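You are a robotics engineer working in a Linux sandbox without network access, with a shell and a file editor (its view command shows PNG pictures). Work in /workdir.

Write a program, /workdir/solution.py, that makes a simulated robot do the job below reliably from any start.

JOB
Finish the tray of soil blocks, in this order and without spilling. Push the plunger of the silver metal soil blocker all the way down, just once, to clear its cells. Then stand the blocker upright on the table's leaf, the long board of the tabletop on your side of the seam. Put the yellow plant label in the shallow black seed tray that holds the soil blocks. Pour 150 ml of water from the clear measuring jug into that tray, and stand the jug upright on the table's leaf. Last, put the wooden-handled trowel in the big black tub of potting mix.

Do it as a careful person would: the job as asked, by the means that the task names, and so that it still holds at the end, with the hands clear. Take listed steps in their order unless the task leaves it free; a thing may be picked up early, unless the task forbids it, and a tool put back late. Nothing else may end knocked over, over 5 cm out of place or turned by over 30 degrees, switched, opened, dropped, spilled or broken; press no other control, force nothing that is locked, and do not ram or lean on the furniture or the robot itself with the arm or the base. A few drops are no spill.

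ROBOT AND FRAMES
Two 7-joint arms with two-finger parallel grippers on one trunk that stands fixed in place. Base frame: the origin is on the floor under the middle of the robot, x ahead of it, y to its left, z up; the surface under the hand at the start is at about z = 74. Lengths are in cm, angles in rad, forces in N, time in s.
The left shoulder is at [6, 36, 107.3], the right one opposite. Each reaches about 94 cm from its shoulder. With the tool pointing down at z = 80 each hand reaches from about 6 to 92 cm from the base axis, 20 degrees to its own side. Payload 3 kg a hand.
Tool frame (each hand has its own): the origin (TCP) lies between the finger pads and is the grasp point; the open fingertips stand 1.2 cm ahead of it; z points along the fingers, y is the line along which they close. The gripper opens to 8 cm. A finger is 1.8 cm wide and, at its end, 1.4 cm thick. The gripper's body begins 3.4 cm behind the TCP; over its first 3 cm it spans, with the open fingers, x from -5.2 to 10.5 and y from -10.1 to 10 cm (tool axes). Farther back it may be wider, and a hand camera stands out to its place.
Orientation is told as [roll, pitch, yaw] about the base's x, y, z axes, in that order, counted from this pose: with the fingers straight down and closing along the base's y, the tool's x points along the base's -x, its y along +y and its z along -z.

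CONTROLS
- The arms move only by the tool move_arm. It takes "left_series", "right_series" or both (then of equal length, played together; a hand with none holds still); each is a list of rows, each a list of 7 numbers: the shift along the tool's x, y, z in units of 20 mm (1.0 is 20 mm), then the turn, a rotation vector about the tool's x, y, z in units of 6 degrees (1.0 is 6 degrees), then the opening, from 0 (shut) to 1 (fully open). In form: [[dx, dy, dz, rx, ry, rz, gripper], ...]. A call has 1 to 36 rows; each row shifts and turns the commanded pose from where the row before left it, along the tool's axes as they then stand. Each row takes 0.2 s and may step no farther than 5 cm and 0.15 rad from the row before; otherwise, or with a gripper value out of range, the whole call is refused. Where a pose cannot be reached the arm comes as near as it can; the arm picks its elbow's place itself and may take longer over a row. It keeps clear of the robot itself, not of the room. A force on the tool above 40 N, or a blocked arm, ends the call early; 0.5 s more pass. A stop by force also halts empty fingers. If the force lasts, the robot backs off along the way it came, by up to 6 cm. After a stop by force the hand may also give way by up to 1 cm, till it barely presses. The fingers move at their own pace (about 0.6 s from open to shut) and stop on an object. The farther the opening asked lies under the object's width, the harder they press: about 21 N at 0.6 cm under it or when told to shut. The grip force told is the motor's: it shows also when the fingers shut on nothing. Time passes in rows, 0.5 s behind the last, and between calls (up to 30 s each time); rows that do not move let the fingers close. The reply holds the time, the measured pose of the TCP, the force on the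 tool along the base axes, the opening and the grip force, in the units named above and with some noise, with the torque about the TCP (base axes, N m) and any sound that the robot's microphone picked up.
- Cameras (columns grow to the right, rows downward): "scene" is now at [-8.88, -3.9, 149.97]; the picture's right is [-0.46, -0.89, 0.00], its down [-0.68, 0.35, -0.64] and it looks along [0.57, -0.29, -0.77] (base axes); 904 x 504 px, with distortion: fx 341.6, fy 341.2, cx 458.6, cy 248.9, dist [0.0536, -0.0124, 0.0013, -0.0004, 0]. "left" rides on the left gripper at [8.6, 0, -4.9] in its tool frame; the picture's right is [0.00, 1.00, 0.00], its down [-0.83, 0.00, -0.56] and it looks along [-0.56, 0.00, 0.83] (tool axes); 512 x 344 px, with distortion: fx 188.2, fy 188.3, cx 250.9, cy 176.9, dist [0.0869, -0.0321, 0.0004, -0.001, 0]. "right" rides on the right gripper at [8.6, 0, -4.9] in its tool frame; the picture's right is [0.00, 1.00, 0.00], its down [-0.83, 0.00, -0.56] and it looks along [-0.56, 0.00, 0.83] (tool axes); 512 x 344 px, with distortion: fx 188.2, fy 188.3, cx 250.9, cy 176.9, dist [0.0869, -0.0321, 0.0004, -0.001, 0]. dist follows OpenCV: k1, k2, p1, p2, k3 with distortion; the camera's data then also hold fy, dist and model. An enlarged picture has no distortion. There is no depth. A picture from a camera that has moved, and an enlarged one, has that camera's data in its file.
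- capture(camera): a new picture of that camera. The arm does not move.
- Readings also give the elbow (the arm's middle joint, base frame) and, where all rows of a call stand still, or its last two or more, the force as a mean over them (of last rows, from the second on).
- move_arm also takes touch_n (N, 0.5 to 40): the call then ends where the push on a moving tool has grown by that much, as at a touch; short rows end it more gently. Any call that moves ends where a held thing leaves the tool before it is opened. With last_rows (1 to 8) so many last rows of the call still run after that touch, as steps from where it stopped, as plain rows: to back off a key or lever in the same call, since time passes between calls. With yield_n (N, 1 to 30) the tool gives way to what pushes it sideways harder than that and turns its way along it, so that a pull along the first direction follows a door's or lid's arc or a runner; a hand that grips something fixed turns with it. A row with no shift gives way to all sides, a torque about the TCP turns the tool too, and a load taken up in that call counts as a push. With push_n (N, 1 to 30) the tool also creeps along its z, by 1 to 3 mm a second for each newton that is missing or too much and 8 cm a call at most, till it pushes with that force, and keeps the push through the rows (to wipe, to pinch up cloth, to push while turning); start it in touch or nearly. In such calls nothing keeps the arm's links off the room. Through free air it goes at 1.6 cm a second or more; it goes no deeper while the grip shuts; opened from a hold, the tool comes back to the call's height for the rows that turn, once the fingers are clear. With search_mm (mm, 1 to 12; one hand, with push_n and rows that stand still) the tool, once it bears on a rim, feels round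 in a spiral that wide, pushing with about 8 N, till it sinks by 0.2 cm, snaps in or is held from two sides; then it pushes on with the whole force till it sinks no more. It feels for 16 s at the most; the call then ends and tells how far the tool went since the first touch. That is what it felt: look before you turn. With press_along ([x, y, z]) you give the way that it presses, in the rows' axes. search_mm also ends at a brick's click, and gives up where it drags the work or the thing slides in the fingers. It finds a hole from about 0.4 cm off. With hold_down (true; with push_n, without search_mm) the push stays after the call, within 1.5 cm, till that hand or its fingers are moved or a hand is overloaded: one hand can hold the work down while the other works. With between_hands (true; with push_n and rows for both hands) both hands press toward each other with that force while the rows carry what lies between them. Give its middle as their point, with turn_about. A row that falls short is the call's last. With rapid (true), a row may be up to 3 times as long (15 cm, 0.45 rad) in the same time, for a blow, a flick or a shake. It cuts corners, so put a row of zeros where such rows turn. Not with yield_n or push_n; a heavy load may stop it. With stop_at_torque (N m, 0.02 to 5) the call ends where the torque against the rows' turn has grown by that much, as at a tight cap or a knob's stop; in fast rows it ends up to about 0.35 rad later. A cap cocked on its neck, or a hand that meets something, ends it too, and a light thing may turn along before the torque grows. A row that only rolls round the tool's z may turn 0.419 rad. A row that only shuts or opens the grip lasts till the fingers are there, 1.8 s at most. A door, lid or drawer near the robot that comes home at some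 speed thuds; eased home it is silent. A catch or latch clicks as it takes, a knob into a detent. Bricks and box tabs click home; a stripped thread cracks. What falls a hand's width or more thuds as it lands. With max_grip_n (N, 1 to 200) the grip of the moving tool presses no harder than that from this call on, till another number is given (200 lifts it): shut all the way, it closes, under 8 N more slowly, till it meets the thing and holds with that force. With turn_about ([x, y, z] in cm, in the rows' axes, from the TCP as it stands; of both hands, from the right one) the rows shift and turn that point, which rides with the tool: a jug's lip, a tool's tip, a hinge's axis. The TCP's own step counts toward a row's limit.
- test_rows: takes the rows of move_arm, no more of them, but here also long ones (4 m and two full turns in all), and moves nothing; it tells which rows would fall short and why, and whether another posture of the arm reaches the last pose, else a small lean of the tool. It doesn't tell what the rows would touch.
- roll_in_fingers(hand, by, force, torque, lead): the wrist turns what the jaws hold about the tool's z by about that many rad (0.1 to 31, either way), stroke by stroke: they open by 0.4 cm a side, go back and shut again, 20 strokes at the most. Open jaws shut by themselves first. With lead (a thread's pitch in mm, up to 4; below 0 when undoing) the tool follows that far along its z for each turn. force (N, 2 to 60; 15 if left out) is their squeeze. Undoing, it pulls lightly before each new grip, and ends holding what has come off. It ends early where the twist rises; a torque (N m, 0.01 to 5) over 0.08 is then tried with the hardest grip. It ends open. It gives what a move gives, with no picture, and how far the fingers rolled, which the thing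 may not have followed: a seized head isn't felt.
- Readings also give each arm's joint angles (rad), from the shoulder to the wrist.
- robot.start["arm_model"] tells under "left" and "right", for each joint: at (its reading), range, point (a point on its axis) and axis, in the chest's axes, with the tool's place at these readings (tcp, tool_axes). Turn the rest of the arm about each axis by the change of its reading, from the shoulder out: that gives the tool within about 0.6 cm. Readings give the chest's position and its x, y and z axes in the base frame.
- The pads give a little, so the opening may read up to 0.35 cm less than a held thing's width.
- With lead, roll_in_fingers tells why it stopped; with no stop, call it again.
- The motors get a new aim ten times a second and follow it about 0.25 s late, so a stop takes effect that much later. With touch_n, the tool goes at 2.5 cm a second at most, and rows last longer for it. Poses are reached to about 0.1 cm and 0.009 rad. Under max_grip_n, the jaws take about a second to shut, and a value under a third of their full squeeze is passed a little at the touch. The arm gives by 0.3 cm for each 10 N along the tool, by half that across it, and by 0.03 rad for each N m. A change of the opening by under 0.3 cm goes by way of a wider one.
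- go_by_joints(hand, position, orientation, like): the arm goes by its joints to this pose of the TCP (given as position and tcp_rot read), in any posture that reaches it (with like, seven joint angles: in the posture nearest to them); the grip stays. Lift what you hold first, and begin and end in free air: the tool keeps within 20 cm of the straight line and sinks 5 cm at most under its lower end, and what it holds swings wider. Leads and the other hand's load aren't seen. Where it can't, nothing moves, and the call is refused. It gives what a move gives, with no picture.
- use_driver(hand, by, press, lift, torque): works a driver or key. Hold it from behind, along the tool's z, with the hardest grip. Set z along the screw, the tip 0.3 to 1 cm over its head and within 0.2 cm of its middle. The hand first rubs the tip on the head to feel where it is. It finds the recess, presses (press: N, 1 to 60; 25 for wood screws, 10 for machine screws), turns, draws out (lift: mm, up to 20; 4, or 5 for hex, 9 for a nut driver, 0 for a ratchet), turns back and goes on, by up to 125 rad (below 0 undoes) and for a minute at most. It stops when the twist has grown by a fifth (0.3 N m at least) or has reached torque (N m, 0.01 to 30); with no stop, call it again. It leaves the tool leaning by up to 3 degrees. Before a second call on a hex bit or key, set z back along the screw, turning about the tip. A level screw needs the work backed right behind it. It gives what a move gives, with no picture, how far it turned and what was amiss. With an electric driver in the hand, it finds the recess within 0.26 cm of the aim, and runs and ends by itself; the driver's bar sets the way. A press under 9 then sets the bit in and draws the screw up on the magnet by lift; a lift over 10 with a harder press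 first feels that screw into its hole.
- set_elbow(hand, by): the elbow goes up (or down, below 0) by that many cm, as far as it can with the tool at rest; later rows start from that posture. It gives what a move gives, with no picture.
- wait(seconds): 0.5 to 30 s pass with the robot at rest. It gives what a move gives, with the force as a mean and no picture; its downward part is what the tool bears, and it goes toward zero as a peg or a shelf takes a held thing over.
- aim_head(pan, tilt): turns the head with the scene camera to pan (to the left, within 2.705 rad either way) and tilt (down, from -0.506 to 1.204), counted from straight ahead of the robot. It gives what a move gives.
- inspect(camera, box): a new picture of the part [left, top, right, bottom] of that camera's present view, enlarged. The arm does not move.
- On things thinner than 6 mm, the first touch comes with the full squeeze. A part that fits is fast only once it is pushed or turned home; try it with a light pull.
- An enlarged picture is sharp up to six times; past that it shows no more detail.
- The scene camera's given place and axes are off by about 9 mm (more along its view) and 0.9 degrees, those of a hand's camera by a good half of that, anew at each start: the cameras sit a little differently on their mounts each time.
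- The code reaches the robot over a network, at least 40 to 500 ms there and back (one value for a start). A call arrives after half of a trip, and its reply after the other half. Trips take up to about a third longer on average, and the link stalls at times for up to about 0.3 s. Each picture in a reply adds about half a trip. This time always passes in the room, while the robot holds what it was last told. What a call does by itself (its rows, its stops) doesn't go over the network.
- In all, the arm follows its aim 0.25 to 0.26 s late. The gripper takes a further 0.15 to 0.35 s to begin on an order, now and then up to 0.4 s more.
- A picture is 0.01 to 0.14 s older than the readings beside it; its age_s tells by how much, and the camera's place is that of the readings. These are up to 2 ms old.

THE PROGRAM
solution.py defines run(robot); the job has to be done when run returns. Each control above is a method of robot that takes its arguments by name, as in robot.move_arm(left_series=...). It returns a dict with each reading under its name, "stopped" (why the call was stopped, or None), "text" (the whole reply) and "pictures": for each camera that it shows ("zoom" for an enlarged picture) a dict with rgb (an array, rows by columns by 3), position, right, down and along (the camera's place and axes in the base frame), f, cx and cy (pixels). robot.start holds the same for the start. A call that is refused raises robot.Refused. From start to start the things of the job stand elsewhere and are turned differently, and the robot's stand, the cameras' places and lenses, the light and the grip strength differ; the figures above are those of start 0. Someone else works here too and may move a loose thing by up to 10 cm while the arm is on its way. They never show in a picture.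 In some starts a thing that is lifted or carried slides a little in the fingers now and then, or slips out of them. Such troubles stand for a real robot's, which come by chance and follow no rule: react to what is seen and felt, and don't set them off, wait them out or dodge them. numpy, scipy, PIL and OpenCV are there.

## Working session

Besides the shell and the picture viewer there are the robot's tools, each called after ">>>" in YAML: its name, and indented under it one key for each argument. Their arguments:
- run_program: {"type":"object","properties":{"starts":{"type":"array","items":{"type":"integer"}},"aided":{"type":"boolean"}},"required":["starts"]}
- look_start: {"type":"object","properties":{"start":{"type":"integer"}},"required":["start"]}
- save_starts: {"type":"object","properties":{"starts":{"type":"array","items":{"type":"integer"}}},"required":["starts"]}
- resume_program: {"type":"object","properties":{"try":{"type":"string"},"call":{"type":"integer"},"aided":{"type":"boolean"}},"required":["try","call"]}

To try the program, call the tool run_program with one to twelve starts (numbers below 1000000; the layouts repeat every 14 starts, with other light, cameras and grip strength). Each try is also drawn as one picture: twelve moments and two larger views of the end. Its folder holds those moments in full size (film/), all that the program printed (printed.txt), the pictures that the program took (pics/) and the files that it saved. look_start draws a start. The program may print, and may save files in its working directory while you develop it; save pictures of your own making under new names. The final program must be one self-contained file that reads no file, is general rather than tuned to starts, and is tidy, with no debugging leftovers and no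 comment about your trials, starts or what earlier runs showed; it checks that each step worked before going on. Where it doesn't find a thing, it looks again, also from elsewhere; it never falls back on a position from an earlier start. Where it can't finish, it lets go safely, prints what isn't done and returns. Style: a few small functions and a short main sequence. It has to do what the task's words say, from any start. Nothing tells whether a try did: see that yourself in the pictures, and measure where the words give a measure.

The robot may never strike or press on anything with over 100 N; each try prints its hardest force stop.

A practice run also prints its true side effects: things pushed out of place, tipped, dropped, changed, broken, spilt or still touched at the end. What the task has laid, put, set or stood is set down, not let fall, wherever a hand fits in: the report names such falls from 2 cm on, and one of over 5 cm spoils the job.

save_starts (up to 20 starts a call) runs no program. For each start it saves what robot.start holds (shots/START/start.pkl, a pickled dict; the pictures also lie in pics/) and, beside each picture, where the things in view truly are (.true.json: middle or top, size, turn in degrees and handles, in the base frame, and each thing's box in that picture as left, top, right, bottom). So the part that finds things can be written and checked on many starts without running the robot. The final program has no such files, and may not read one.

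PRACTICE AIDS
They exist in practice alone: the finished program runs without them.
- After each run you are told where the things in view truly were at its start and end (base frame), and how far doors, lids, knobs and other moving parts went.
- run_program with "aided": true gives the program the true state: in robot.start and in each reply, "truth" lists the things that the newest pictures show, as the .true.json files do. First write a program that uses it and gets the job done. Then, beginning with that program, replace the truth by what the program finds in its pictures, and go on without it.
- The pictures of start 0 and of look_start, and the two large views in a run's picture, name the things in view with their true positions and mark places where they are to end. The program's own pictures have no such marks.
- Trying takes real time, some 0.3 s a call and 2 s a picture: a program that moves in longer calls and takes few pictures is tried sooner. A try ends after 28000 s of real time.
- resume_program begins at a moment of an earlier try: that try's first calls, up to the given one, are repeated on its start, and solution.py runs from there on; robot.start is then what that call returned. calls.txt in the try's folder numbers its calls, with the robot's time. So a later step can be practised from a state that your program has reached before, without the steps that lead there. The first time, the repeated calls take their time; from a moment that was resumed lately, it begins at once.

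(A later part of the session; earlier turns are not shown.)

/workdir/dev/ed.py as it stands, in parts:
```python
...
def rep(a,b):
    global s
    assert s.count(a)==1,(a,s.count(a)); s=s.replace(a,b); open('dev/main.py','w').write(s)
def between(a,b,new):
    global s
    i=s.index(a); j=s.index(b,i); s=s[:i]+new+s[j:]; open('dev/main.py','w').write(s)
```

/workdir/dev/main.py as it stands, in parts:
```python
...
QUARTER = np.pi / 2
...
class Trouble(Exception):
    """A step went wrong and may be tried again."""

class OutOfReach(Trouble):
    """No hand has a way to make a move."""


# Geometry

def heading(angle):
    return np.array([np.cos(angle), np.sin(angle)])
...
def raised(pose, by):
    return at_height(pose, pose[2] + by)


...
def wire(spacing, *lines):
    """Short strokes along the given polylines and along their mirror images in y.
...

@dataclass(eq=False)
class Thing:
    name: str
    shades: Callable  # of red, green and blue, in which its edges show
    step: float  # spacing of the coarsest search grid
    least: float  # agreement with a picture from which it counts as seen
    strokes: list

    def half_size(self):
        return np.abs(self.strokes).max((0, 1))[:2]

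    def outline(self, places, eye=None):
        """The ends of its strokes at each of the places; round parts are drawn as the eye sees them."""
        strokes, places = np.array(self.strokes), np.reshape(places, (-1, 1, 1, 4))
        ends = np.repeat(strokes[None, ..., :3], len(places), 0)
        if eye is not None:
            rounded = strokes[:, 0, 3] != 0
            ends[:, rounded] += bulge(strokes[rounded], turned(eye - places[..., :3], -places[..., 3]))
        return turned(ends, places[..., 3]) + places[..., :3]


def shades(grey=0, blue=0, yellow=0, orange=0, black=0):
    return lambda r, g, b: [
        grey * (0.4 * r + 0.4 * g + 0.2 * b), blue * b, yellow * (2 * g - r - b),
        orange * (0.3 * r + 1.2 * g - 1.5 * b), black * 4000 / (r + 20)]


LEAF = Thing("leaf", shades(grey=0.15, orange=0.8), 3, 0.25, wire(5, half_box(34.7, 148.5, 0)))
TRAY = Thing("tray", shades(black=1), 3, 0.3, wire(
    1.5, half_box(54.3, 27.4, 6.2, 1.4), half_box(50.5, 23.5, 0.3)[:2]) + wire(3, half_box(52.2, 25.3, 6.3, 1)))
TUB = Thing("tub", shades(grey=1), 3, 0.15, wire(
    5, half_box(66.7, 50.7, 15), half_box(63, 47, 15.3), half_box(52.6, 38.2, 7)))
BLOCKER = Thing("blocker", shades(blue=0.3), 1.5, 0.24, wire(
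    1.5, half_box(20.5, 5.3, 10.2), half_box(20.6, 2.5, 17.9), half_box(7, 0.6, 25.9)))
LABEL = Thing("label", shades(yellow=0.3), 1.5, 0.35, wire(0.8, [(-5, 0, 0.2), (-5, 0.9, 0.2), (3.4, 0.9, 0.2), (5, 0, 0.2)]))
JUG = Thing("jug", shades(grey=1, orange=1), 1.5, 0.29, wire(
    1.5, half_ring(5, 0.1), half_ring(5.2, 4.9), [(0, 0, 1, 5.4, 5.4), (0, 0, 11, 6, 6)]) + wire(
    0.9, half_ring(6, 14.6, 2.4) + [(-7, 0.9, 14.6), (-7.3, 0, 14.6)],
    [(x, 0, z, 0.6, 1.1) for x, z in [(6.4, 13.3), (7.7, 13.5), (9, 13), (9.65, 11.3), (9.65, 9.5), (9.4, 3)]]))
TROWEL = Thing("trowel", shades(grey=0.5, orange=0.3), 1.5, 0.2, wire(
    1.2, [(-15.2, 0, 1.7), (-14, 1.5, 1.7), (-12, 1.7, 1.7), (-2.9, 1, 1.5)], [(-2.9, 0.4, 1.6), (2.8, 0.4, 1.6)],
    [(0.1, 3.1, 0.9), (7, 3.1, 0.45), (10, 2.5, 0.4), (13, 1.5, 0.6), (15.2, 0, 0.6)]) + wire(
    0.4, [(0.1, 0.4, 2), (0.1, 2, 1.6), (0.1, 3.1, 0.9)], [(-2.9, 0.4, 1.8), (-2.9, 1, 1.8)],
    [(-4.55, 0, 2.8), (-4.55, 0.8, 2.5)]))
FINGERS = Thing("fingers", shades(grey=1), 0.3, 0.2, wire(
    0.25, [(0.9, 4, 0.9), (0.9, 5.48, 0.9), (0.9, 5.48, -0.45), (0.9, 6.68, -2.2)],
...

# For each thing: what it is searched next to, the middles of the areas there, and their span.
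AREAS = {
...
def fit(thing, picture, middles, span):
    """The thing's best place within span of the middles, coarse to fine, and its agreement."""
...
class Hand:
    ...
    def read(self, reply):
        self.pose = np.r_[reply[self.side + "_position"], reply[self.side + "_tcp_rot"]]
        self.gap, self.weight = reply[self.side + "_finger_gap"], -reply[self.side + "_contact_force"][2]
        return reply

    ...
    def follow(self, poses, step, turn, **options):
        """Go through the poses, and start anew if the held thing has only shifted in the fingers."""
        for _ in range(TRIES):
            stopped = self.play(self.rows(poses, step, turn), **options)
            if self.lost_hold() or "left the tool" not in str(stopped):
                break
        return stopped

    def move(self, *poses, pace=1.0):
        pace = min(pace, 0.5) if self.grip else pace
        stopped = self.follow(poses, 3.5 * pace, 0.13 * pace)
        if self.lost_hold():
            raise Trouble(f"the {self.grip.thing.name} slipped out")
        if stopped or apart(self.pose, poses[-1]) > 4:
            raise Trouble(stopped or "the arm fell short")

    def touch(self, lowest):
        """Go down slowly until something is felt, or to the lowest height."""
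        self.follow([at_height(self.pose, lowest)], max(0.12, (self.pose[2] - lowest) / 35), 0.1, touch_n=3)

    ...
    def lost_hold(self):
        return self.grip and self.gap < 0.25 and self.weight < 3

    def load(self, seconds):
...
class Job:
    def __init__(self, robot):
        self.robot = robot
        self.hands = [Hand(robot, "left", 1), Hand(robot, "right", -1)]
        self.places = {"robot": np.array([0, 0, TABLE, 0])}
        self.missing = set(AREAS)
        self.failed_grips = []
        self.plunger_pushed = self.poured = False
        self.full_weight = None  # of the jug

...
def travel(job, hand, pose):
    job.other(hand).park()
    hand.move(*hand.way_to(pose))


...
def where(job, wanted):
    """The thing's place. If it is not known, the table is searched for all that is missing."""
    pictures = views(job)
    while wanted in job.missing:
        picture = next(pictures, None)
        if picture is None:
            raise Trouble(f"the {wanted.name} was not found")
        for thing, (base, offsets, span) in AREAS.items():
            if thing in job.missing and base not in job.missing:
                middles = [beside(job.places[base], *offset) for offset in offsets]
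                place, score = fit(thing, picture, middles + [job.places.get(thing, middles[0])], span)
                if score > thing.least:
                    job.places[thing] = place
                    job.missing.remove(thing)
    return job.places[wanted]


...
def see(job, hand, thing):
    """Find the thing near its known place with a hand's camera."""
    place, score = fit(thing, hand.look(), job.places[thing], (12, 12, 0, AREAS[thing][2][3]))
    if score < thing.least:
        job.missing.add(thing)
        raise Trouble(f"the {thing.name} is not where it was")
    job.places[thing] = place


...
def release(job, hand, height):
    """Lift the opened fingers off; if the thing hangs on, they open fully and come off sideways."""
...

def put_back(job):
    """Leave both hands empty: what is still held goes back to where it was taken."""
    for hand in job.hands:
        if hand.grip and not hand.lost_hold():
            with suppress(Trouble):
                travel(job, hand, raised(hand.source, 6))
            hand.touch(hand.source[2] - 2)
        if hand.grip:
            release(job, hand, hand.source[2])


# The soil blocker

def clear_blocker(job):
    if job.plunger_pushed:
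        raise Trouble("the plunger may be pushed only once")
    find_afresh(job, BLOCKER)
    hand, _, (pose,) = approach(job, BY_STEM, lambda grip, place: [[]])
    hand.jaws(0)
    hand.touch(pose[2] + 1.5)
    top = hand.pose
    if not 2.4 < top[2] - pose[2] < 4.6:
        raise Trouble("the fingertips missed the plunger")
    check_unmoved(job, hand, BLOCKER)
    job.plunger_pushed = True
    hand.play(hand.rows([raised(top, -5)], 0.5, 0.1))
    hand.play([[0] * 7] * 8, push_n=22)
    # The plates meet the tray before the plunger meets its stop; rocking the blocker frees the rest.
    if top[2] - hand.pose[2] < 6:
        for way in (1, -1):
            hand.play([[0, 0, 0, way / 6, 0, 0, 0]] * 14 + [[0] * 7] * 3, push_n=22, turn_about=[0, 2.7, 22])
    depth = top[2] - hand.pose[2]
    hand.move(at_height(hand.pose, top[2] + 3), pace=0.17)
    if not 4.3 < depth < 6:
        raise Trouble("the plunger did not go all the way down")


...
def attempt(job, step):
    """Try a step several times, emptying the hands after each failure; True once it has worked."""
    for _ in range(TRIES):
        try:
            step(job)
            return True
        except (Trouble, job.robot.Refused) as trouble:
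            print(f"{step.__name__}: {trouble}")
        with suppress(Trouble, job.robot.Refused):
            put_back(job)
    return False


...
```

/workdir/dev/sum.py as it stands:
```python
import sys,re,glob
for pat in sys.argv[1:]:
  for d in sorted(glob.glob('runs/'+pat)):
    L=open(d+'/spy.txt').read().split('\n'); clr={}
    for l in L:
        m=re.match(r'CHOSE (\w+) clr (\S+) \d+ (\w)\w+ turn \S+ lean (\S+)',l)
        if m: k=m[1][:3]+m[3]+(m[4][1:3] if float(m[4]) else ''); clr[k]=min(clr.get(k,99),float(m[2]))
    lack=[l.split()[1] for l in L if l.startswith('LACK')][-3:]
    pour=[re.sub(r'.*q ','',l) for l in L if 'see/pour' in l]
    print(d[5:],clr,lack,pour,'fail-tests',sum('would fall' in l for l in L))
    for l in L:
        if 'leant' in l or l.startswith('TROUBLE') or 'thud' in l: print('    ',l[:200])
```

```bash
cd /workdir; ./sp 030_start142 "STEP stand_blocker" "STEP lay_label" 220 | head -90
```

```text
STEP stand_blocker
  #22 move l 64.8 [48.06 52.11 119.88] [-0.00 -0.00 -0.00] [-0.3 -0.5 0.4] gap 0.01 33.5 q [-0.1 -0.4 -0.2 2.1 -0.1 1.4 -0.3] 
  #23 go_b l 65.9 [48.0 52.04 119.95] [-0.00 -0.00 -0.00] [0.5 0.5 -0.8] gap 0.01 33.7 q [-0.1 -0.4 -0.3 2.1 -0.1 1.4 -0.3] 
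FIT where/find_afresh blocker [75.8  12.13 74.    0.  ] q 0.43 err [1.5  0.43 1.01] 0.7s
CHOSE blocker clr 5.0 32 left turn 0.00 lean 0.00 [ 75.8   12.13 108.5    0.     0.     0.  ] [41.53 74.33 98.    0.    0.   -0.01] r [73 73 73 73 52 52 52] tw [1.1 -0.0] 0.0s
  #27 move l 74.1 [75.91 12.18 108.33] [0.00 0.00 0.00] [-0.3 -0.1 -0.1] gap 4.83 0.1 q [0.3 0.7 0.0 1.1 -0.0 1.4 0.3] 
FIT see/approach blocker [74.35 11.62 74.   -0.02] q 0.43 err [ 0.05 -0.08 -0.16] 0.5s
CHOSE blocker clr 5.0 32 left turn 0.00 lean 0.00 [ 74.35  11.62 108.5    0.     0.    -0.02] [41.53 74.33 98.    0.    0.   -0.01] r [72 72 72 72 52 52 52] tw [1.1 -0.0] 0.1s
  #30 move l 76.3 [74.36 11.69 108.42] [0.00 -0.00 -0.01] [-0.1 -0.6 -0.8] gap 4.83 0.1 q [0.3 0.6 0.0 1.2 -0.0 1.4 0.3] 
  #31 move l 84.4 [74.36 11.65 100.18] [0.00 -0.00 -0.01] [-0.2 0.1 -0.8] gap 4.83 0.0 q [0.3 0.6 0.0 1.3 -0.0 1.2 0.3] 
  #32 move l 89.0 [74.37 11.61 98.15] [0.00 -0.00 -0.01] [-0.4 0.0 -0.3] gap 4.83 0.1 q [0.3 0.6 0.0 1.4 -0.0 1.1 0.3] 
FIT check_unmoved/lower_onto blocker [74.35 11.71 74.   -0.02] q 0.43 err [ 0.05  0.01 -0.16] 0.1s
  #34 move l 91.8 [74.38 11.63 98.15] [0.00 -0.00 -0.01] [0.06 0.45 0.1] gap 0.57 43.2 q [0.3 0.6 0.0 1.4 -0.0 1.1 0.3] 
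  #35 move l 94.0 [74.48 11.66 101.48] [0.0 0.0 -0.02] [-0.3 -0.1 -6.9] gap 0.57 44.7 q [0.3 0.6 0.0 1.3 -0.0 1.2 0.3] 
      TRUE soil blocker [74.8 11.6 86.1] 179.0 2
  #36 move l 96.1 [74.25 11.54 109.06] [0.0 0.00 -0.02] [0.7 0.9 -7.6] gap 0.6 43.6 q [0.3 0.6 0.0 1.2 -0.0 1.4 0.3] 
      TRUE soil blocker [74.7 11.5 93.7] 179.0 2
CHOSE blocker clr 5.0 8 left turn 0.00 lean 0.00 [ 41.53  74.33 109.     0.     0.    -0.01] [41.53 74.33 98.    0.    0.   -0.01] r [52 52 52] tw [-0.0 -0.0] 0.0s
  #38 move l 104.5 [57.14 63.71 108.94] [0.0 0.00 -0.01] [0.9 0.0 -6.1] gap 0.6 44.5 q [-0.2 0.1 -0.3 1.9 0.0 1.1 -0.5] 
      TRUE soil blocker [57.7 63.6 93.6] 179.0 2
  #39 move l 108.8 [41.71 74.56 103.91] [0.0 0.00 -0.01] [-0.4 0.8 -5.6] gap 0.6 44.0 q [-0.4 -0.0 -0.4 2.2 -0.0 1.0 -0.8] 
      TRUE soil blocker [42.4 74.5 88.6] 179.0 3
  #40 move l 111.2 [41.78 74.55 102.49] [0.0 0.0 -0.01] [0.0 -0.7 0.0] gap 0.67 0.1 q [-0.4 -0.0 -0.4 2.2 -0.0 0.9 -0.8] stopped in row 8 (left hand): the force on the tool changed by as much as was asked; the commanded 
      TRUE soil blocker [42.4 76.2 82.9] -177.0 5
  #41 move l 113.4 [41.77 74.52 102.21] [0.0 0.00 -0.01] [-0.06 -0.01 -0.07] gap 4.84 0.0 q [-0.4 -0.0 -0.4 2.2 -0.0 0.9 -0.8] 
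      TRUE soil blocker [42.4 75.4 82.7] -177.0 0
  #42 move l 115.4 [41.78 74.58 106.0] [0.0 0.00 -0.01] [-0.2 0.2 -0.8] gap 4.84 0.0 q [-0.4 -0.1 -0.4 2.2 -0.0 1.0 -0.8] 
  #43 move l 117.0 [41.8 74.49 112.39] [0.0 0.00 -0.01] [0.8 -0.6 -1.0] gap 4.84 0.1 q [-0.4 -0.1 -0.4 2.0 -0.0 1.2 -0.8] 
FIT see/put blocker [42.11 75.25 74.    0.06] q 0.42 err [-0.29 -0.15  0.5 ] 0.5s
STEP lay_label
```

```bash
cd /workdir; cat > dev/q1.py <<'E'
import sys,re,glob,collections,numpy as np
S=collections.defaultdict(list)
for pat in sys.argv[1:]:
  for d in sorted(glob.glob('runs/'+pat)):
    try: L=open(d+'/spy.txt').read().split('\n')
    except: continue
    for l in L:
        m=re.match(r'FIT (\S+) (\w+) \[(.*?)\] q (\S+) err (None|\[.*?\])',l)
        if m:
            e=None if m[5]=='None' else np.array(m[5][1:-1].split(),float)
            ok=e is None or (np.hypot(*e[:2])<4 and abs(e[2])<20)
            S[m[2],m[1],ok].append(float(m[4]))
for k in sorted(S): v=np.sort(S[k]); print(k,len(v),v[:4],v[-2:])
E
python3 dev/q1.py '028_*' '030_*' '022_*'; grep -n "FIT\|TROUBLE" runs/030_start142/spy.txt | sed -n 1,5p; cat runs/029_start142/printed.txt
```

```text
('blocker', 'check_unmoved/clear_blocker', np.True_) 21 [0.3  0.34 0.37 0.37] [0.45 0.46]
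('blocker', 'check_unmoved/lower_onto', np.True_) 16 [0.38 0.39 0.4  0.4 ] [0.44 0.47]
('blocker', 'see/approach', np.True_) 40 [0.41 0.42 0.42 0.43] [0.51 0.51]
('blocker', 'see/put', np.True_) 15 [0.42 0.42 0.43 0.43] [0.49 0.49]
('blocker', 'where/find_afresh', np.False_) 27 [0.22 0.22 0.22 0.22] [0.26 0.26]
('blocker', 'where/find_afresh', np.True_) 37 [0.34 0.35 0.38 0.4 ] [0.45 0.46]
('fingers', 'calibrate/get_ready', True) 42 [0.53 0.55 0.55 0.56] [0.68 0.69]
('jug', 'check_unmoved/lower_onto', np.True_) 16 [0.31 0.36 0.36 0.39] [0.46 0.48]
('jug', 'see/approach', np.True_) 20 [0.41 0.44 0.45 0.45] [0.55 0.56]
('jug', 'see/put', np.True_) 13 [0.4  0.46 0.46 0.46] [0.5  0.51]
('jug', 'where/find_afresh', np.True_) 46 [0.37 0.42 0.42 0.44] [0.57 0.58]
('label', 'check_unmoved/lower_onto', np.True_) 20 [0.64 0.67 0.67 0.7 ] [0.75 0.75]
('label', 'see/approach', np.True_) 20 [0.76 0.76 0.76 0.76] [0.79 0.79]
('label', 'see/put', np.True_) 14 [0.74 0.74 0.75 0.75] [0.78 0.79]
('label', 'where/find_afresh', np.True_) 51 [0.59 0.59 0.59 0.61] [0.72 0.72]
('leaf', 'where/find_afresh', np.False_) 3 [0.39 0.45 0.46] [0.45 0.46]
('leaf', 'where/find_afresh', np.True_) 18 [0.36 0.39 0.4  0.4 ] [0.52 0.58]
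('tray', 'see/look_into', np.True_) 25 [0.46 0.49 0.5  0.51] [0.61 0.62]
('tray', 'see/pour', np.False_) 1 [0.27] [0.27]
('tray', 'see/pour', np.True_) 13 [0.4  0.41 0.41 0.42] [0.43 0.45]
('tray', 'where/find_afresh', np.False_) 1 [0.5] [0.5]
('tray', 'where/find_afresh', np.True_) 20 [0.47 0.47 0.5  0.5 ] [0.57 0.57]
('trowel', 'check_unmoved/lower_onto', np.False_) 1 [0.09] [0.09]
('trowel', 'check_unmoved/lower_onto', np.True_) 13 [0.17 0.21 0.23 0.23] [0.39 0.39]
('trowel', 'see/approach', np.True_) 18 [0.35 0.36 0.36 0.37] [0.59 0.61]
('trowel', 'see/put', np.True_) 12 [0.47 0.48 0.48 0.48] [0.65 0.66]
('trowel', 'where/find_afresh', np.False_) 1 [0.31] [0.31]
('trowel', 'where/find_afresh', np.True_) 37 [0.4  0.42 0.42 0.42] [0.52 0.53]
('tub', 'see/look_into', np.False_) 1 [0.28] [0.28]
('tub', 'see/look_into', np.True_) 16 [0.29 0.3  0.3  0.3 ] [0.35 0.36]
('tub', 'where/find_afresh', np.True_) 21 [0.29 0.3  0.31 0.31] [0.39 0.4 ]
6:FIT calibrate/get_ready fingers [-0.17  0.5   0.15  0.  ] q 0.66 err None 0.3s
7:FIT calibrate/get_ready fingers [-0.24  0.56  0.99  0.  ] q 0.57 err None 0.3s
9:FIT where/find_afresh leaf [43.09 28.31 74.   -0.01] q 0.49 err [ 0.84  0.31 -0.54] 0.8s
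10:FIT where/find_afresh tray [88.25 11.12 74.   -0.06] q 0.53 err [1.95 0.12 0.49] 0.9s
11:FIT where/find_afresh tub [ 88.49 -24.79  74.    -0.05] q 0.39 err [ 3.59 -0.29 -0.78] 0.6s
stand_blocker: something is in the way of the blocker
stand_blocker: no arm can make the move with the blocker
stand_blocker: no arm can make the move with the blocker
stand_blocker: no arm can make the move with the blocker
stand_blocker: no arm can make the move with the blocker
stand_blocker: no arm can make the move with the blocker
stand_blocker: no arm can make the move with the blocker
stand_blocker: no arm can make the move with the blocker
stand_blocker: no arm can make the move with the blocker
stand_blocker: no arm can make the move with the blocker
Not done: stand_blocker, lay_label, water_tray, lay_trowel
```

```bash
cd /workdir; grep -n "find_afresh blocker" runs/0{22,28,30}_*/spy.txt | awk '{for(i=1;i<=NF;i++) if($i=="q" && $(i+1)<0.36) print}' | cut -c1-170 | awk 'NR%4==1'; grep -n "lower_onto trowel" runs/0{22,28,30}_*/spy.txt | cut -c1-170; grep -n "find_afresh trowel" runs/0{22,28,30}_*/spy.txt | awk '{for(i=1;i<=NF;i++) if($i=="q" && $(i+1)<0.36) print}' | cut -c1-170
```

```text
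runs/022_start135/spy.txt:70:FIT where/find_afresh blocker [62.21 13.58 74.   -0.06] q 0.23 err [ 13.31 -41.42  -3.34] 0.9s
runs/022_start135/spy.txt:112:FIT where/find_afresh blocker [61.79  8.61 74.   -0.07] q 0.22 err [ 12.89 -46.29  -4.13] 0.8s
runs/022_start135/spy.txt:149:FIT where/find_afresh blocker [90.76 12.5  74.   -1.59] q 0.26 err [ 41.86 -42.4   88.65] 0.9s
runs/022_start135/spy.txt:219:FIT where/find_afresh blocker [61.98 13.58 74.   -0.06] q 0.24 err [ 13.08 -41.32  -3.34] 0.9s
runs/022_start135/spy.txt:256:FIT where/find_afresh blocker [61.79  8.61 74.   -0.07] q 0.22 err [ 12.89 -46.29  -4.13] 0.8s
runs/022_start135/spy.txt:293:FIT where/find_afresh blocker [90.76 12.5  74.    1.55] q 0.25 err [ 41.86 -42.4   88.96] 0.8s
runs/022_start135/spy.txt:363:FIT where/find_afresh blocker [61.93 13.58 74.   -0.06] q 0.23 err [ 13.03 -41.32  -3.34] 0.9s
runs/028_start137/spy.txt:37:FIT where/find_afresh blocker [69.63 20.03 74.   -0.02] q 0.34 err [ 0.33 -1.67 -0.34] 0.9s
runs/022_start127/spy.txt:217:FIT check_unmoved/lower_onto trowel [ 39.25 -29.77  74.     0.01] q 0.24 err [ 1.05 -0.07  0.38] 0.1s
runs/022_start130/spy.txt:203:FIT check_unmoved/lower_onto trowel [ 33.77 -24.7   74.     0.01] q 0.23 err [ 0.67 -0.    0.32] 0.1s
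runs/022_start132/spy.txt:267:FIT check_unmoved/lower_onto trowel [ 37.52 -24.66  74.     0.01] q 0.17 err [-0.58  0.04  0.81] 0.1s
runs/022_start133/spy.txt:205:FIT check_unmoved/lower_onto trowel [ 33.62 -22.97  74.     0.  ] q 0.09 err [ 1.52 -5.87 -2.9 ] 0.1s
runs/022_start133/spy.txt:234:FIT check_unmoved/lower_onto trowel [ 31.19 -17.11  74.     0.05] q 0.21 err [-0.91 -0.01 -0.19] 0.1s
runs/022_start134/spy.txt:233:FIT check_unmoved/lower_onto trowel [ 33.48 -29.67  74.     0.01] q 0.23 err [0.38 0.03 0.32] 0.1s
runs/022_start136/spy.txt:210:FIT check_unmoved/lower_onto trowel [ 34.19 -19.73  74.     0.  ] q 0.23 err [ 1.09 -0.03  0.05] 0.1s
runs/022_start138/spy.txt:225:FIT check_unmoved/lower_onto trowel [ 33.48 -24.7   74.     0.  ] q 0.24 err [ 0.38 -0.    0.  ] 0.1s
runs/022_start139/spy.txt:250:FIT check_unmoved/lower_onto trowel [ 39.25 -29.77  74.    -0.  ] q 0.27 err [ 1.15 -0.07 -0.05] 0.1s
runs/022_start139/spy.txt:269:FIT check_unmoved/lower_onto trowel [ 39.3  -29.86  74.     0.01] q 0.24 err [ 1.1  -0.06  0.76] 0.1s
runs/028_start137/spy.txt:253:FIT check_unmoved/lower_onto trowel [ 33.11 -14.72  74.    -0.01] q 0.36 err [ 0.01 -0.02 -0.38] 0.1s
runs/028_start141/spy.txt:249:FIT check_unmoved/lower_onto trowel [ 38.08 -29.67  74.     0.  ] q 0.39 err [-0.02  0.03  0.11] 0.1s
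runs/028_start153/spy.txt:234:FIT check_unmoved/lower_onto trowel [ 38.08 -29.72  74.     0.  ] q 0.26 err [-0.02 -0.02  0.11] 0.1s
runs/030_start142/spy.txt:259:FIT check_unmoved/lower_onto trowel [ 38.13 -24.7   74.     0.  ] q 0.39 err [ 0.03 -0.    0.27] 0.1s
runs/022_start128/spy.txt:15:FIT where/find_afresh trowel [ 56.69 100.08  74.     0.12] q 0.31 err [ 18.59 124.78   6.75] 3.5s
```

```bash
cd /workdir; cp dev/main.py dev/main_v3.py; cat dev/ed.py; cat > /tmp/e.py <<'E'
import sys; sys.path.insert(0,'dev'); from ed import *
rep('''class OutOfReach(Trouble):
    """No hand has a way to make a move."""
''','''class OutOfReach(Trouble):
    """No hand has a way to make a move."""


class Spent(Exception):
    """A step must not be tried again."""
''')
rep('''    least: float  # agreement with a picture from which it counts as seen
''','''    swivel: float  # how far it may be turned either way
    least: float  # agreement with a picture from which it counts as seen
''')
rep('orange=0.8), 3, 0.25,','orange=0.8), 3, 0.4, 0.25,')
rep('shades(black=1), 3, 0.3,','shades(black=1), 3, 0.4, 0.3,')
rep('shades(grey=1), 3, 0.15,','shades(grey=1), 3, 0.4, 0.15,')
rep('shades(blue=0.3), 1.5, 0.24,','shades(blue=0.3), 1.5, QUARTER, 0.29,')
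rep('shades(yellow=0.3), 1.5, 0.35, wire(0.8,','shades(yellow=0.3), 1.5, np.pi, 0.35, wire(\n    0.8,')
rep('orange=1), 1.5, 0.29,','orange=1), 1.5, np.pi, 0.29,')
rep('orange=0.3), 1.5, 0.2,','orange=0.3), 1.5, np.pi, 0.2,')
rep('shades(grey=1), 0.3, 0.2,','shades(grey=1), 0.3, 0, 0.2,')
between('# For each thing: what it is searched','@dataclass(eq=False)\nclass Grip','''# Where to search: for what, next to what, the middles of the areas there, and their span.
AREAS = [
    (LEAF, "robot", [(40, 0)], (20, 60)),
    (TRAY, LEAF, [(43, 0)], (12, 60)),
    (TUB, TRAY, [(0, -45), (0, 45)], (12, 15)),
    (BLOCKER, TRAY, [(-5, 0)], (18, 12)),
    *[(thing, LEAF, [(0, 0)], (21, 78)) for thing in (BLOCKER, LABEL, JUG, TROWEL)],
]


''')
rep('''        self.missing = set(AREAS)''','''        self.missing = {thing for thing, *_ in AREAS}''')
rep('''        for thing, (base, offsets, span) in AREAS.items():''','''        for thing, base, offsets, span in AREAS:''')
rep('''                place, score = fit(thing, picture, middles + [job.places.get(thing, middles[0])], span)
''','''                middles.append(job.places.get(thing, middles[0]))
                place, score = fit(thing, picture, middles, (*span, 0, thing.swivel))
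''')
rep('(12, 12, 0, AREAS[thing][2][3])','(12, 12, 0, thing.swivel)')
rep('''        self.gap, self.weight = reply[self.side + "_finger_gap"], -reply[self.side + "_contact_force"][2]
''','''        self.gap, self.squeeze = reply[self.side + "_finger_gap"], reply[self.side + "_gripper_force"]
        self.weight = -reply[self.side + "_contact_force"][2]
''')
rep('''            if self.lost_hold() or "left the tool" not in str(stopped):
                break
''','''            if self.lost_hold():
                raise Trouble(f"the {self.grip.thing.name} slipped out")
            if "left the tool" not in str(stopped):
                break
''')
rep('''        if self.lost_hold():
            raise Trouble(f"the {self.grip.thing.name} slipped out")
        if stopped or apart''','''        if stopped or apart''')
rep('''        return self.grip and self.gap < 0.25 and self.weight < 3
''','''        """Fingers that have lost their load close on nothing, or are halted and slack."""
        return self.grip and not self.opening and (self.gap < 0.25 or self.squeeze < 2) and self.weight < 3
''')
between('def put_back(job):','# The soil blocker','''def put_back(job):
    """Leave both hands empty: what is still held goes back to where it was taken, or else straight down."""
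    for hand in job.hands:
        with suppress(Trouble):
            if hand.grip and not hand.lost_hold():
                travel(job, hand, raised(hand.source, 6))
        with suppress(Trouble):
            if hand.grip and not hand.lost_hold():
                hand.touch(hand.source[2] - 2)
        if hand.grip:
            release(job, hand, hand.source[2])


''')
rep('raise Trouble("the plunger may be pushed only once")','raise Spent')
rep('''            print(f"{step.__name__}: {trouble}")
''','''            print(f"{step.__name__}: {trouble}")
        except Spent:
            break
''')
E
python3 /tmp/e.py; diff dev/main_v3.py dev/main.py | grep -c '^[<>]'; ./mk; for r in 030_start142 022_start132 022_start139 022_start138 017_start121; do echo == $r; grep -B5 -A3 "TROUBLE.*slipped" runs/$r/spy.txt | sed -e 's/ q \[[^]]*\]//' | cut -c1-200; done
```

```text
s=open('dev/main.py').read()
def rep(a,b):
    global s
    assert s.count(a)==1,(a,s.count(a)); s=s.replace(a,b); open('dev/main.py','w').write(s)
def between(a,b,new):
    global s
    i=s.index(a); j=s.index(b,i); s=s[:i]+new+s[j:]; open('dev/main.py','w').write(s)
73
== 030_start142
  #126 wait l 464.0 [77.76, 14.88, 95.54] [1.056, 0.002, -0.944] [-0.03, -0.16, -3.62] gap 4.72 37.2 
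  #127 wait l 489.8 [77.76, 14.88, 95.54] [1.056, 0.002, -0.944] [0.03, 0.02, -3.54] gap 4.72 37.5 
LACK 2.2 tilt 60.5 full 4.990
  #128 move l 497.2 [57.69, 18.86, 96.33] [0.054, -0.009, -0.935] [-0.2, 0.0, -0.5] gap 0.0 34.0 heard: thud | stopped in row 33 (left hand): the held thing left the tool; the commanded pose is now th
      TRUE measuring jug [54.0, 15.0, 81.2] -9.0 0
TROUBLE Trouble('the jug slipped out')
  #129 move l 499.7 [57.68, 18.85, 96.25] [0.056, -0.009, -0.937] [0.05, 0.05, -0.28] gap 8.0 0.0 
  #130 move l 501.7 [57.75, 18.9, 99.9] [0.056, -0.009, -0.937] [-0.1, 0.6, 0.6] gap 8.0 0.1 
  #131 move l 503.3 [57.63, 18.85, 106.35] [0.054, -0.009, -0.937] [-0.1, -0.8, 0.2] gap 8.0 0.2 
== 022_start132
      TRUE measuring jug [36.0, 1.8, 81.3] 67.0 0
  #112 move l 281.9 [38.23, 7.69, 88.76] [0.0, 0.002, -0.377] [0.6, 0.3, -5.3] gap 4.82 21.4 stops so far: 1, the hardest at 40 N
      TRUE measuring jug [35.9, 2.0, 84.2] 67.0 2
  #113 move l 284.2 [38.17, 7.61, 97.31] [-0.007, 0.0, -0.377] [-0.1, 0.7, -0.3] gap 0.01 17.8 stops so far: 1, the hardest at 40 N | stopped in row 8 (left hand): the held thing left the tool; the co
      TRUE measuring jug [36.6, 3.9, 81.2] 66.0 0
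TROUBLE Trouble('the jug slipped out')
  #114 move l 286.6 [38.18, 7.61, 97.27] [-0.007, 0.0, -0.377] [-0.08, 0.02, -0.07] gap 7.95 0.0 stops so far: 1, the hardest at 40 N
  #115 move l 288.6 [38.1, 7.65, 107.29] [-0.007, -0.002, -0.377] [-0.7, 0.4, -0.5] gap 7.95 0.1 stops so far: 1, the hardest at 40 N
  #116 move l 293.0 [48.03, 51.97, 120.06] [-0.002, -0.002, 0.0] [-0.2, -0.3, 0.7] gap 7.95 0.1 stops so far: 1, the hardest at 40 N
== 022_start139
  #181 move r 668.6 [37.12, -29.82, 84.74] [-0.005, -0.002, 0.0] [-0.2, -0.7, 0.1] gap 4.86 0.0 stops so far: 2, the hardest at 40 N
  #182 move r 676.0 [37.08, -29.75, 75.22] [-0.004, -0.002, 0.0] [0.7, 0.6, 0.2] gap 4.86 0.0 stops so far: 2, the hardest at 40 N | stopped in row 34 (right hand): the force on the tool changed by as
FIT check_unmoved/lower_onto trowel [ 39.25 -29.77  74.    -0.  ] q 0.27 err [ 1.15 -0.07 -0.05] 0.1s
  #184 move r 678.3 [37.07, -29.81, 75.24] [-0.004, -0.002, 0.0] [0.05, -0.15, 0.39] gap 0.88 31.9 stops so far: 2, the hardest at 40 N
  #185 move r 680.0 [37.18, -29.79, 77.77] [-0.004, -0.002, 0.0] [-0.5, 1.2, 0.4] gap 0.0 21.8 stops so far: 2, the hardest at 40 N
TROUBLE Trouble('the trowel slipped out')
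  #186 move r 682.1 [37.2, -29.8, 77.77] [-0.004, -0.002, 0.0] [0.16, -0.13, -0.01] gap 4.78 0.1 stops so far: 2, the hardest at 40 N
  #187 move r 684.0 [37.16, -29.81, 87.96] [-0.004, -0.002, 0.0] [-0.4, 0.4, 0.2] gap 4.78 0.0 stops so far: 2, the hardest at 40 N
  #188 move r 688.1 [47.96, -52.25, 119.88] [0.005, 0.002, -0.004] [0.3, 0.2, -0.2] gap 4.78 0.0 stops so far: 2, the hardest at 40 N
== 022_start138
  #53 move l 119.7 [45.01, 38.63, 84.62] [0.002, -0.004, 0.513] [-0.1, 0.0, -0.1] gap 4.85 0.2 
  #54 move l 127.2 [45.22, 38.69, 75.24] [0.0, -0.006, 0.513] [-1.4, -0.4, 0.5] gap 4.85 0.0 stopped in row 34 (left hand): the force on the tool changed by as much as was asked; the commanded pose no
FIT check_unmoved/lower_onto label [47.31 39.98 74.    0.51] q 0.74 err [ 0.01 -0.02 -0.71] 0.1s
  #56 move l 129.5 [45.23, 38.68, 75.25] [0.003, 0.004, 0.513] [0.04, -0.12, -0.07] gap 1.69 32.5 
  #57 move l 130.9 [45.12, 38.79, 76.41] [0.0, -0.003, 0.513] [-0.8, 0.3, -0.7] gap 0.0 25.7 stopped in row 4 (left hand): the held thing left the tool; the commanded pose is now the measured one
TROUBLE Trouble('the label slipped out')
  #58 move l 132.9 [45.13, 38.78, 76.38] [0.002, -0.002, 0.513] [-0.06, 0.07, 0.07] gap 4.85 0.1 
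  #59 move l 134.7 [45.21, 38.78, 86.39] [0.002, -0.003, 0.513] [-0.3, -0.5, 0.0] gap 4.85 0.1 
  #60 move l 138.0 [47.88, 52.22, 119.83] [-0.002, -0.002, -0.003] [0.1, -0.4, 0.8] gap 4.85 0.0 
== 017_start121
      TRUE measuring jug [39.0, 44.3, 81.3] 10.0 1
  #153 move l 557.4 [45.1, 45.33, 88.38] [-0.002, 0.002, -1.431] [0.2, -0.2, -3.6] gap 4.76 24.3 
      TRUE measuring jug [39.0, 44.5, 83.8] 11.0 2
  #154 move l 559.3 [44.87, 45.06, 96.4] [-0.004, 0.002, -1.431] [0.7, -0.1, 0.4] gap 0.0 20.8 stopped in row 7 (left hand): the held thing left the tool; the commanded pose is now the measured one
      TRUE measuring jug [42.0, 44.7, 81.2] 12.0 0
TROUBLE Trouble('the jug slipped out')
  #155 every row is in reach
CHOSE jug 12 left turn -1.57 lean 0.00 [44.87 45.06 95.4   0.    0.   -1.43] [72.04 13.99 97.1   1.22  0.   -1.59] r [39, 39, 39, 76, 74, 72, 69] tw [-0.9, -0.5] 0.0s
  #156 move l 560.9 [44.84, 45.03, 95.41] [0.005, 0.003, -1.431] [-0.2, 0.2, -0.4] gap 7.99 0.1 
```

```bash
cd /workdir; grep -A22 "TROUBLE.*slipped" runs/030_start142/spy.txt | sed -e 's/ q \[[^]]*\]//' | cut -c1-170
```

```text
TROUBLE Trouble('the jug slipped out')
  #129 move l 499.7 [57.68, 18.85, 96.25] [0.056, -0.009, -0.937] [0.05, 0.05, -0.28] gap 8.0 0.0 
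  #130 move l 501.7 [57.75, 18.9, 99.9] [0.056, -0.009, -0.937] [-0.1, 0.6, 0.6] gap 8.0 0.1 
  #131 move l 503.3 [57.63, 18.85, 106.35] [0.054, -0.009, -0.937] [-0.1, -0.8, 0.2] gap 8.0 0.2 
  #132 move l 507.1 [47.91, 52.0, 120.01] [-0.004, -0.002, 0.0] [-0.1, -0.3, 0.4] gap 8.0 0.0 
  #133 go_b l 508.1 [47.95, 51.96, 119.99] [-0.004, -0.002, 0.0] [-0.2, -0.3, -0.4] gap 8.0 0.1 
FIT where/find_afresh jug [53.69 15.56 74.   -0.44] q 0.37 err [  1.37   0.3  -15.94] 9.5s
  #136 every row is in reach
CHOSE jug clr 1.5 16 left turn -1.57 lean 0.00 [60.94 12.19 95.9   0.    0.   -2.01] [76.18 13.71 97.1   1.22  0.   -0.94] r [59, 59, 48, 48, 40, 50, 77, 76, 75, 73] tw [
  #137 move l 524.9 [61.06, 12.34, 95.56] [-0.007, 0.005, -2.004] [0.2, 0.2, 0.4] gap 8.0 0.1 
FIT see/approach jug [52.61 15.42 74.   -0.17] q 0.44 err [ 0.29  0.16 -0.49] 1.6s
  #139 every row is in reach
CHOSE jug clr 1.7 16 left turn -1.57 lean 0.00 [60.5  14.1  95.9   0.    0.   -1.74] [76.18 13.71 97.1   1.22  0.   -0.94] r [58, 58, 50, 50, 40, 50, 77, 76, 75, 73] tw [
  #140 move l 530.8 [60.36, 14.14, 96.17] [0.003, -0.003, -1.738] [-0.9, -0.9, 0.3] gap 8.0 0.1 
FIT see/approach jug [52.61 15.42 74.   -0.17] q 0.41 err [ 0.29  0.16 -0.91] 1.8s
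  #142 every row is in reach
CHOSE jug clr 1.7 16 left turn -1.57 lean 0.00 [60.49 14.04 95.9   0.    0.   -1.74] [76.18 13.71 97.1   1.22  0.   -0.94] r [58, 58, 50, 50, 40, 50, 77, 76, 75, 73] tw [
  #143 move l 534.3 [60.46, 14.05, 95.82] [0.002, -0.003, -1.738] [0.2, 0.1, 1.1] gap 8.0 0.1 
  #144 move l 542.4 [60.56, 13.97, 87.5] [0.003, -0.003, -1.738] [0.7, 0.0, 0.0] gap 8.0 0.0 
  #145 move l 546.8 [60.58, 13.96, 85.39] [0.002, -0.003, -1.738] [0.0, 0.1, 0.2] gap 8.0 0.1 
FIT check_unmoved/lower_onto jug [52.57 15.33 74.   -0.17] q 0.31 err [ 0.24  0.06 -0.91] 0.1s
  #147 move l 549.6 [60.56, 13.94, 85.44] [0.003, 0.002, -1.744] [-0.28, -0.17, 0.89] gap 4.83 44.0 
      TRUE measuring jug [54.4, 15.0, 81.3] -10.0 1
```

>>> run_program:
  starts: [142,143,145,149]
  aided: true

```text
start 142: the program ran to its end; ended at 610 s after 168 calls; force stops 0; side effects: none; picture: runs/031_start142/film.png
truly, at the start (base frame, cm): soil blocker plunger middle [74.4, 11.8, 85.1], slid to -0.0 (shut 0.0, open 5.3); soil blocker middle [74.3, 11.8, 83.2], turned -180.0 degrees; table leaf top [40.0, 30.0, 74.0], turned 180.0 degrees; plant label middle [42.5, 42.6, 74.1], turned -55.0 degrees; seed tray middle [86.3, 11.0, 77.2], turned 176.0 degrees; measuring jug middle [33.1, -7.5, 81.2], turned 0.0 degrees; garden trowel middle [38.1, -24.7, 74.6], turned -90.0 degrees; mixing tub middle [84.9, -24.5, 81.8], turned 178.0 degrees
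truly, at the end (base frame, cm): soil blocker plunger middle [41.7, 73.7, 84.7], slid to -0.0 (shut 0.0, open 5.3); soil blocker middle [41.6, 73.7, 82.7], turned 175.0 degrees; table leaf top [40.0, 30.0, 74.0], turned 180.0 degrees; seed tray middle [86.3, 11.0, 77.2], turned 176.0 degrees; measuring jug middle [43.1, 45.5, 81.2], turned 28.0 degrees; garden trowel middle [75.6, -24.5, 82.9], turned -92.0 degrees; mixing tub middle [84.9, -24.5, 81.8], turned 178.0 degrees
truly, parts that move: soil blocker plunger slides from 0 (shut) to 53 (open) mm: -0 at the start, -0 to 53 on the way, -0 at the end
stand_blocker: the blocker slipped out
All done.

start 143: the program ran to its end; ended at 570 s after 173 calls; force stops 1, the hardest at 40 N; side effects: none; picture: runs/031_start143/film.png
truly, at the start (base frame, cm): soil blocker plunger middle [69.4, 11.8, 85.1], slid to -0.0 (shut 0.0, open 5.3); soil blocker middle [69.3, 11.8, 83.2], turned -180.0 degrees; table leaf top [35.0, 30.0, 74.0], turned 180.0 degrees; plant label middle [31.2, 12.2, 74.1], turned -89.0 degrees; seed tray middle [81.3, 11.0, 77.2], turned 176.0 degrees; measuring jug middle [28.9, -9.2, 81.2], turned -40.0 degrees; garden trowel middle [33.1, -24.7, 74.6], turned -90.0 degrees; mixing tub middle [79.9, -24.5, 81.8], turned 178.0 degrees
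truly, at the end (base frame, cm): soil blocker plunger middle [38.7, 82.4, 84.7], slid to -0.0 (shut 0.0, open 5.3); soil blocker middle [38.7, 82.4, 82.7], turned 178.0 degrees; table leaf top [35.0, 30.0, 74.0], turned 180.0 degrees; seed tray middle [81.3, 11.0, 77.2], turned 176.0 degrees; measuring jug middle [38.9, 53.5, 81.2], turned 31.0 degrees; garden trowel middle [70.6, -24.3, 83.0], turned -91.0 degrees; mixing tub middle [79.9, -24.5, 81.8], turned 178.0 degrees
truly, parts that move: soil blocker plunger slides from 0 (shut) to 53 (open) mm: -0 at the start, -0 to 53 on the way, -0 at the end
All done.

start 145: the program ran to its end; ended at 600 s after 182 calls; force stops 0; side effects: none; picture: runs/031_start145/film.png
truly, at the start (base frame, cm): soil blocker plunger middle [74.4, 6.8, 85.1], slid to -0.0 (shut 0.0, open 5.3); soil blocker middle [74.3, 6.8, 83.2], turned -180.0 degrees; table leaf top [40.0, 25.0, 74.0], turned 180.0 degrees; plant label middle [37.6, 27.0, 74.1], turned 118.0 degrees; seed tray middle [86.3, 6.0, 77.2], turned 176.0 degrees; measuring jug middle [33.0, 1.7, 81.2], turned 143.0 degrees; garden trowel middle [38.1, -29.7, 74.6], turned -90.0 degrees; mixing tub middle [84.9, -29.5, 81.8], turned 178.0 degrees
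truly, at the end (base frame, cm): soil blocker plunger middle [42.7, 74.2, 84.7], slid to -0.0 (shut 0.0, open 5.3); soil blocker middle [42.7, 74.2, 82.7], turned 175.0 degrees; table leaf top [40.0, 25.0, 74.0], turned 180.0 degrees; seed tray middle [86.3, 6.0, 77.2], turned 176.0 degrees; measuring jug middle [43.1, 45.4, 81.2], turned 25.0 degrees; garden trowel middle [75.6, -29.7, 83.0], turned -93.0 degrees; mixing tub middle [84.9, -29.5, 81.8], turned 178.0 degrees
truly, parts that move: soil blocker plunger slides from 0 (shut) to 53 (open) mm: -0 at the start, -0 to 53 on the way, -0 at the end
stand_blocker: the blocker slipped out
All done.

start 149: the program ran to its end; ended at 665 s after 173 calls; force stops 0; side effects: none; picture: runs/031_start149/film.png
truly, at the start (base frame, cm): soil blocker plunger middle [69.4, 11.8, 85.1], slid to -0.0 (shut 0.0, open 5.3); soil blocker middle [69.3, 11.8, 83.2], turned -180.0 degrees; table leaf top [35.0, 30.0, 74.0], turned 180.0 degrees; plant label middle [42.2, 26.1, 74.1], turned -116.0 degrees; seed tray middle [81.3, 11.0, 77.2], turned 176.0 degrees; measuring jug middle [32.4, -8.9, 81.2], turned -59.0 degrees; garden trowel middle [33.1, -24.7, 74.6], turned -90.0 degrees; mixing tub middle [79.9, -24.5, 81.8], turned 178.0 degrees
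truly, at the end (base frame, cm): soil blocker plunger middle [36.7, 72.8, 84.7], slid to -0.0 (shut 0.0, open 5.3); soil blocker middle [36.6, 72.8, 82.7], turned 180.0 degrees; table leaf top [35.0, 30.0, 74.0], turned 180.0 degrees; seed tray middle [81.4, 11.0, 77.2], turned 176.0 degrees; measuring jug middle [38.3, 44.2, 81.2], turned 27.0 degrees; garden trowel middle [70.3, -24.5, 82.9], turned -92.0 degrees; mixing tub middle [79.9, -24.5, 81.8], turned 178.0 degrees
truly, parts that move: soil blocker plunger slides from 0 (shut) to 53 (open) mm: -0 at the start, -0 to 53 on the way, -0 at the end
All done.
```

```bash
cd /workdir; python3 dev/sum.py '031_*' | uniq -c | cut -c1-220; for r in 031_start145 031_start142; do echo == $r; grep -B9 -A9 "TROUBLE.*slipped" runs/$r/spy.txt | sed -e 's/ q \[[^]]*\]//' | cut -c1-200; done
```

```text
      1 031_start142 {'blol': 5.0, 'labl': 2.1, 'jugl': 1.7, 'tror': 5.0} ['7.3', '-7.0', '1.2'] ['0.45 err [-0.21 -0.06 -0.1 ] 0.5s'] fail-tests 0
      1      TROUBLE Trouble('the blocker slipped out')
      1 031_start143 {'blol': 5.0, 'labl': 2.0, 'jugl': 0.5, 'tror': 5.0, 'tror.2': 5.0} ['19.0', '1.7', '2.7'] ['0.42 err [0.37 0.14 0.11] 0.5s'] fail-tests 0
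      1 031_start145 {'blol': 5.0, 'labl': -1.6, 'jugl': -0.3, 'tror': 5.0} ['9.8', '3.7', '6.8'] ['0.45 err [-0.35  0.03 -0.79] 0.5s'] fail-tests 0
      1      TROUBLE Trouble('the blocker slipped out')
      1 031_start149 {'blol': 5.0, 'labl': 1.0, 'jugl': -0.5, 'tror': 5.0, 'tror.2': 4.9} ['6.8', '-1.4', '5.8'] ['0.44 err [-0.28  0.21  0.  ] 0.5s'] fail-tests 0
== 031_start145
CHOSE blocker clr 5.0 8 left turn 0.00 lean 0.00 [ 42.24  74.17 109.     0.     0.    -0.05] [42.24 74.17 98.    0.    0.   -0.05] r [52, 52, 52] tw [-0.1, -0.1] 0.0s
  #44 move l 99.8 [60.93, 59.44, 109.05] [-0.002, -0.003, -0.04] [0.4, 0.6, -6.8] gap 0.6 29.9 
      TRUE soil blocker [61.6, 59.5, 94.1] 178.0 2
  #45 move l 101.3 [57.36, 63.48, 108.5] [-0.002, -0.002, -0.037] [-1.4, 1.0, -6.1] gap 0.0 23.4 stopped in row 6 (left hand): the held thing left the tool; the commanded pose is now the measured one
      TRUE soil blocker [57.8, 63.5, 92.7] 178.0 1
  #46 move l 105.0 [42.37, 74.15, 103.95] [-0.003, 0.0, -0.05] [0.5, -0.5, -6.4] gap 0.0 23.3 
      TRUE soil blocker [43.0, 73.6, 88.2] 178.0 2
  #47 move l 110.1 [42.27, 74.22, 98.29] [-0.002, -0.003, -0.05] [-0.2, -0.2, 2.1] gap 0.0 23.3 stopped in row 23 (left hand): the force on the tool changed by as much as was asked; the commanded pose
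      TRUE soil blocker [42.7, 74.2, 82.7] 175.0 0
TROUBLE Trouble('the blocker slipped out')
  #48 move l 112.1 [42.29, 74.09, 98.17] [-0.002, -0.003, -0.05] [-0.4, 0.05, 0.67] gap 4.78 0.1 
  #49 move l 113.9 [42.26, 74.29, 101.87] [-0.002, -0.003, -0.05] [-1.0, -0.1, -0.3] gap 4.78 0.1 
  #50 move l 115.3 [42.16, 74.09, 108.19] [-0.002, -0.003, -0.05] [-0.5, 0.6, 0.4] gap 4.78 0.1 
  #51 move l 117.9 [48.12, 51.93, 120.22] [0.005, 0.005, 0.004] [0.5, 0.0, 1.1] gap 4.78 0.0 
  #52 go_b l 119.0 [48.01, 51.95, 120.04] [0.0, -0.004, 0.003] [-1.2, 0.4, 0.3] gap 4.78 0.1 
FIT where/find_afresh blocker [42.04 75.86 74.   -0.09] q 0.38 err [-0.66  1.66 -0.21] 1.0s
STEP lay_label
FIT where/find_afresh label [37.05 29.67 74.   -1.1 ] q 0.60 err [-0.55  2.67 -1.14] 1.2s
  #57 move l 127.7 [56.66, 10.51, 110.12] [-0.004, 0.004, -0.068] [-0.4, -0.2, 0.7] gap 4.78 0.0 
== 031_start142
      TRUE soil blocker [74.8, 11.5, 93.9] 179.0 2
  #37 every row is in reach
CHOSE blocker clr 5.0 8 left turn 0.00 lean 0.00 [ 41.44  74.33 109.     0.     0.    -0.01] [41.44 74.33 98.    0.    0.   -0.01] r [52, 52, 52] tw [-0.0, -0.0] 0.0s
  #38 move l 103.1 [64.12, 54.99, 108.82] [-0.002, 0.0, -0.014] [0.5, 0.3, -7.0] gap 0.0 33.9 stopped in row 30 (left hand): the held thing left the tool; the commanded pose is now the measured one
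      TRUE soil blocker [64.8, 53.8, 93.1] 179.0 5
  #39 move l 108.4 [41.55, 74.34, 103.85] [-0.003, 0.0, -0.014] [-0.4, -0.8, -6.7] gap 0.0 33.7 
      TRUE soil blocker [42.3, 73.4, 88.1] 179.0 4
  #40 move l 113.3 [41.53, 74.27, 98.51] [-0.003, -0.002, -0.014] [1.0, -1.3, -0.7] gap 0.0 33.9 stopped in row 21 (left hand): the force on the tool changed by as much as was asked; the commanded pos
      TRUE soil blocker [41.6, 73.8, 82.8] 174.0 2
TROUBLE Trouble('the blocker slipped out')
  #41 move l 115.5 [41.51, 74.24, 98.49] [-0.003, -0.002, -0.014] [-0.06, -0.17, 0.06] gap 4.84 0.0 
      TRUE soil blocker [41.6, 73.7, 82.7] 175.0 0
  #42 move l 117.5 [41.56, 74.32, 102.05] [-0.003, -0.002, -0.014] [-0.1, 0.3, -0.4] gap 4.84 0.0 
  #43 move l 119.2 [41.58, 74.17, 108.53] [-0.003, -0.002, -0.014] [-0.2, 0.6, -1.0] gap 4.84 0.1 
  #44 move l 122.0 [47.97, 52.01, 119.99] [0.004, -0.005, -0.002] [-0.2, 0.2, -0.3] gap 4.84 0.2 
  #45 go_b l 123.3 [47.98, 52.05, 120.01] [0.004, -0.003, -0.002] [0.2, -0.3, -0.2] gap 4.84 0.1 
FIT where/find_afresh blocker [41.95 73.05 74.   -0.08] q 0.41 err [ 0.35 -0.65  0.68] 1.0s
STEP lay_label
FIT where/find_afresh label [43.89 42.56 74.    2.2 ] q 0.60 err [ 1.39 -0.04  0.96] 1.1s
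```

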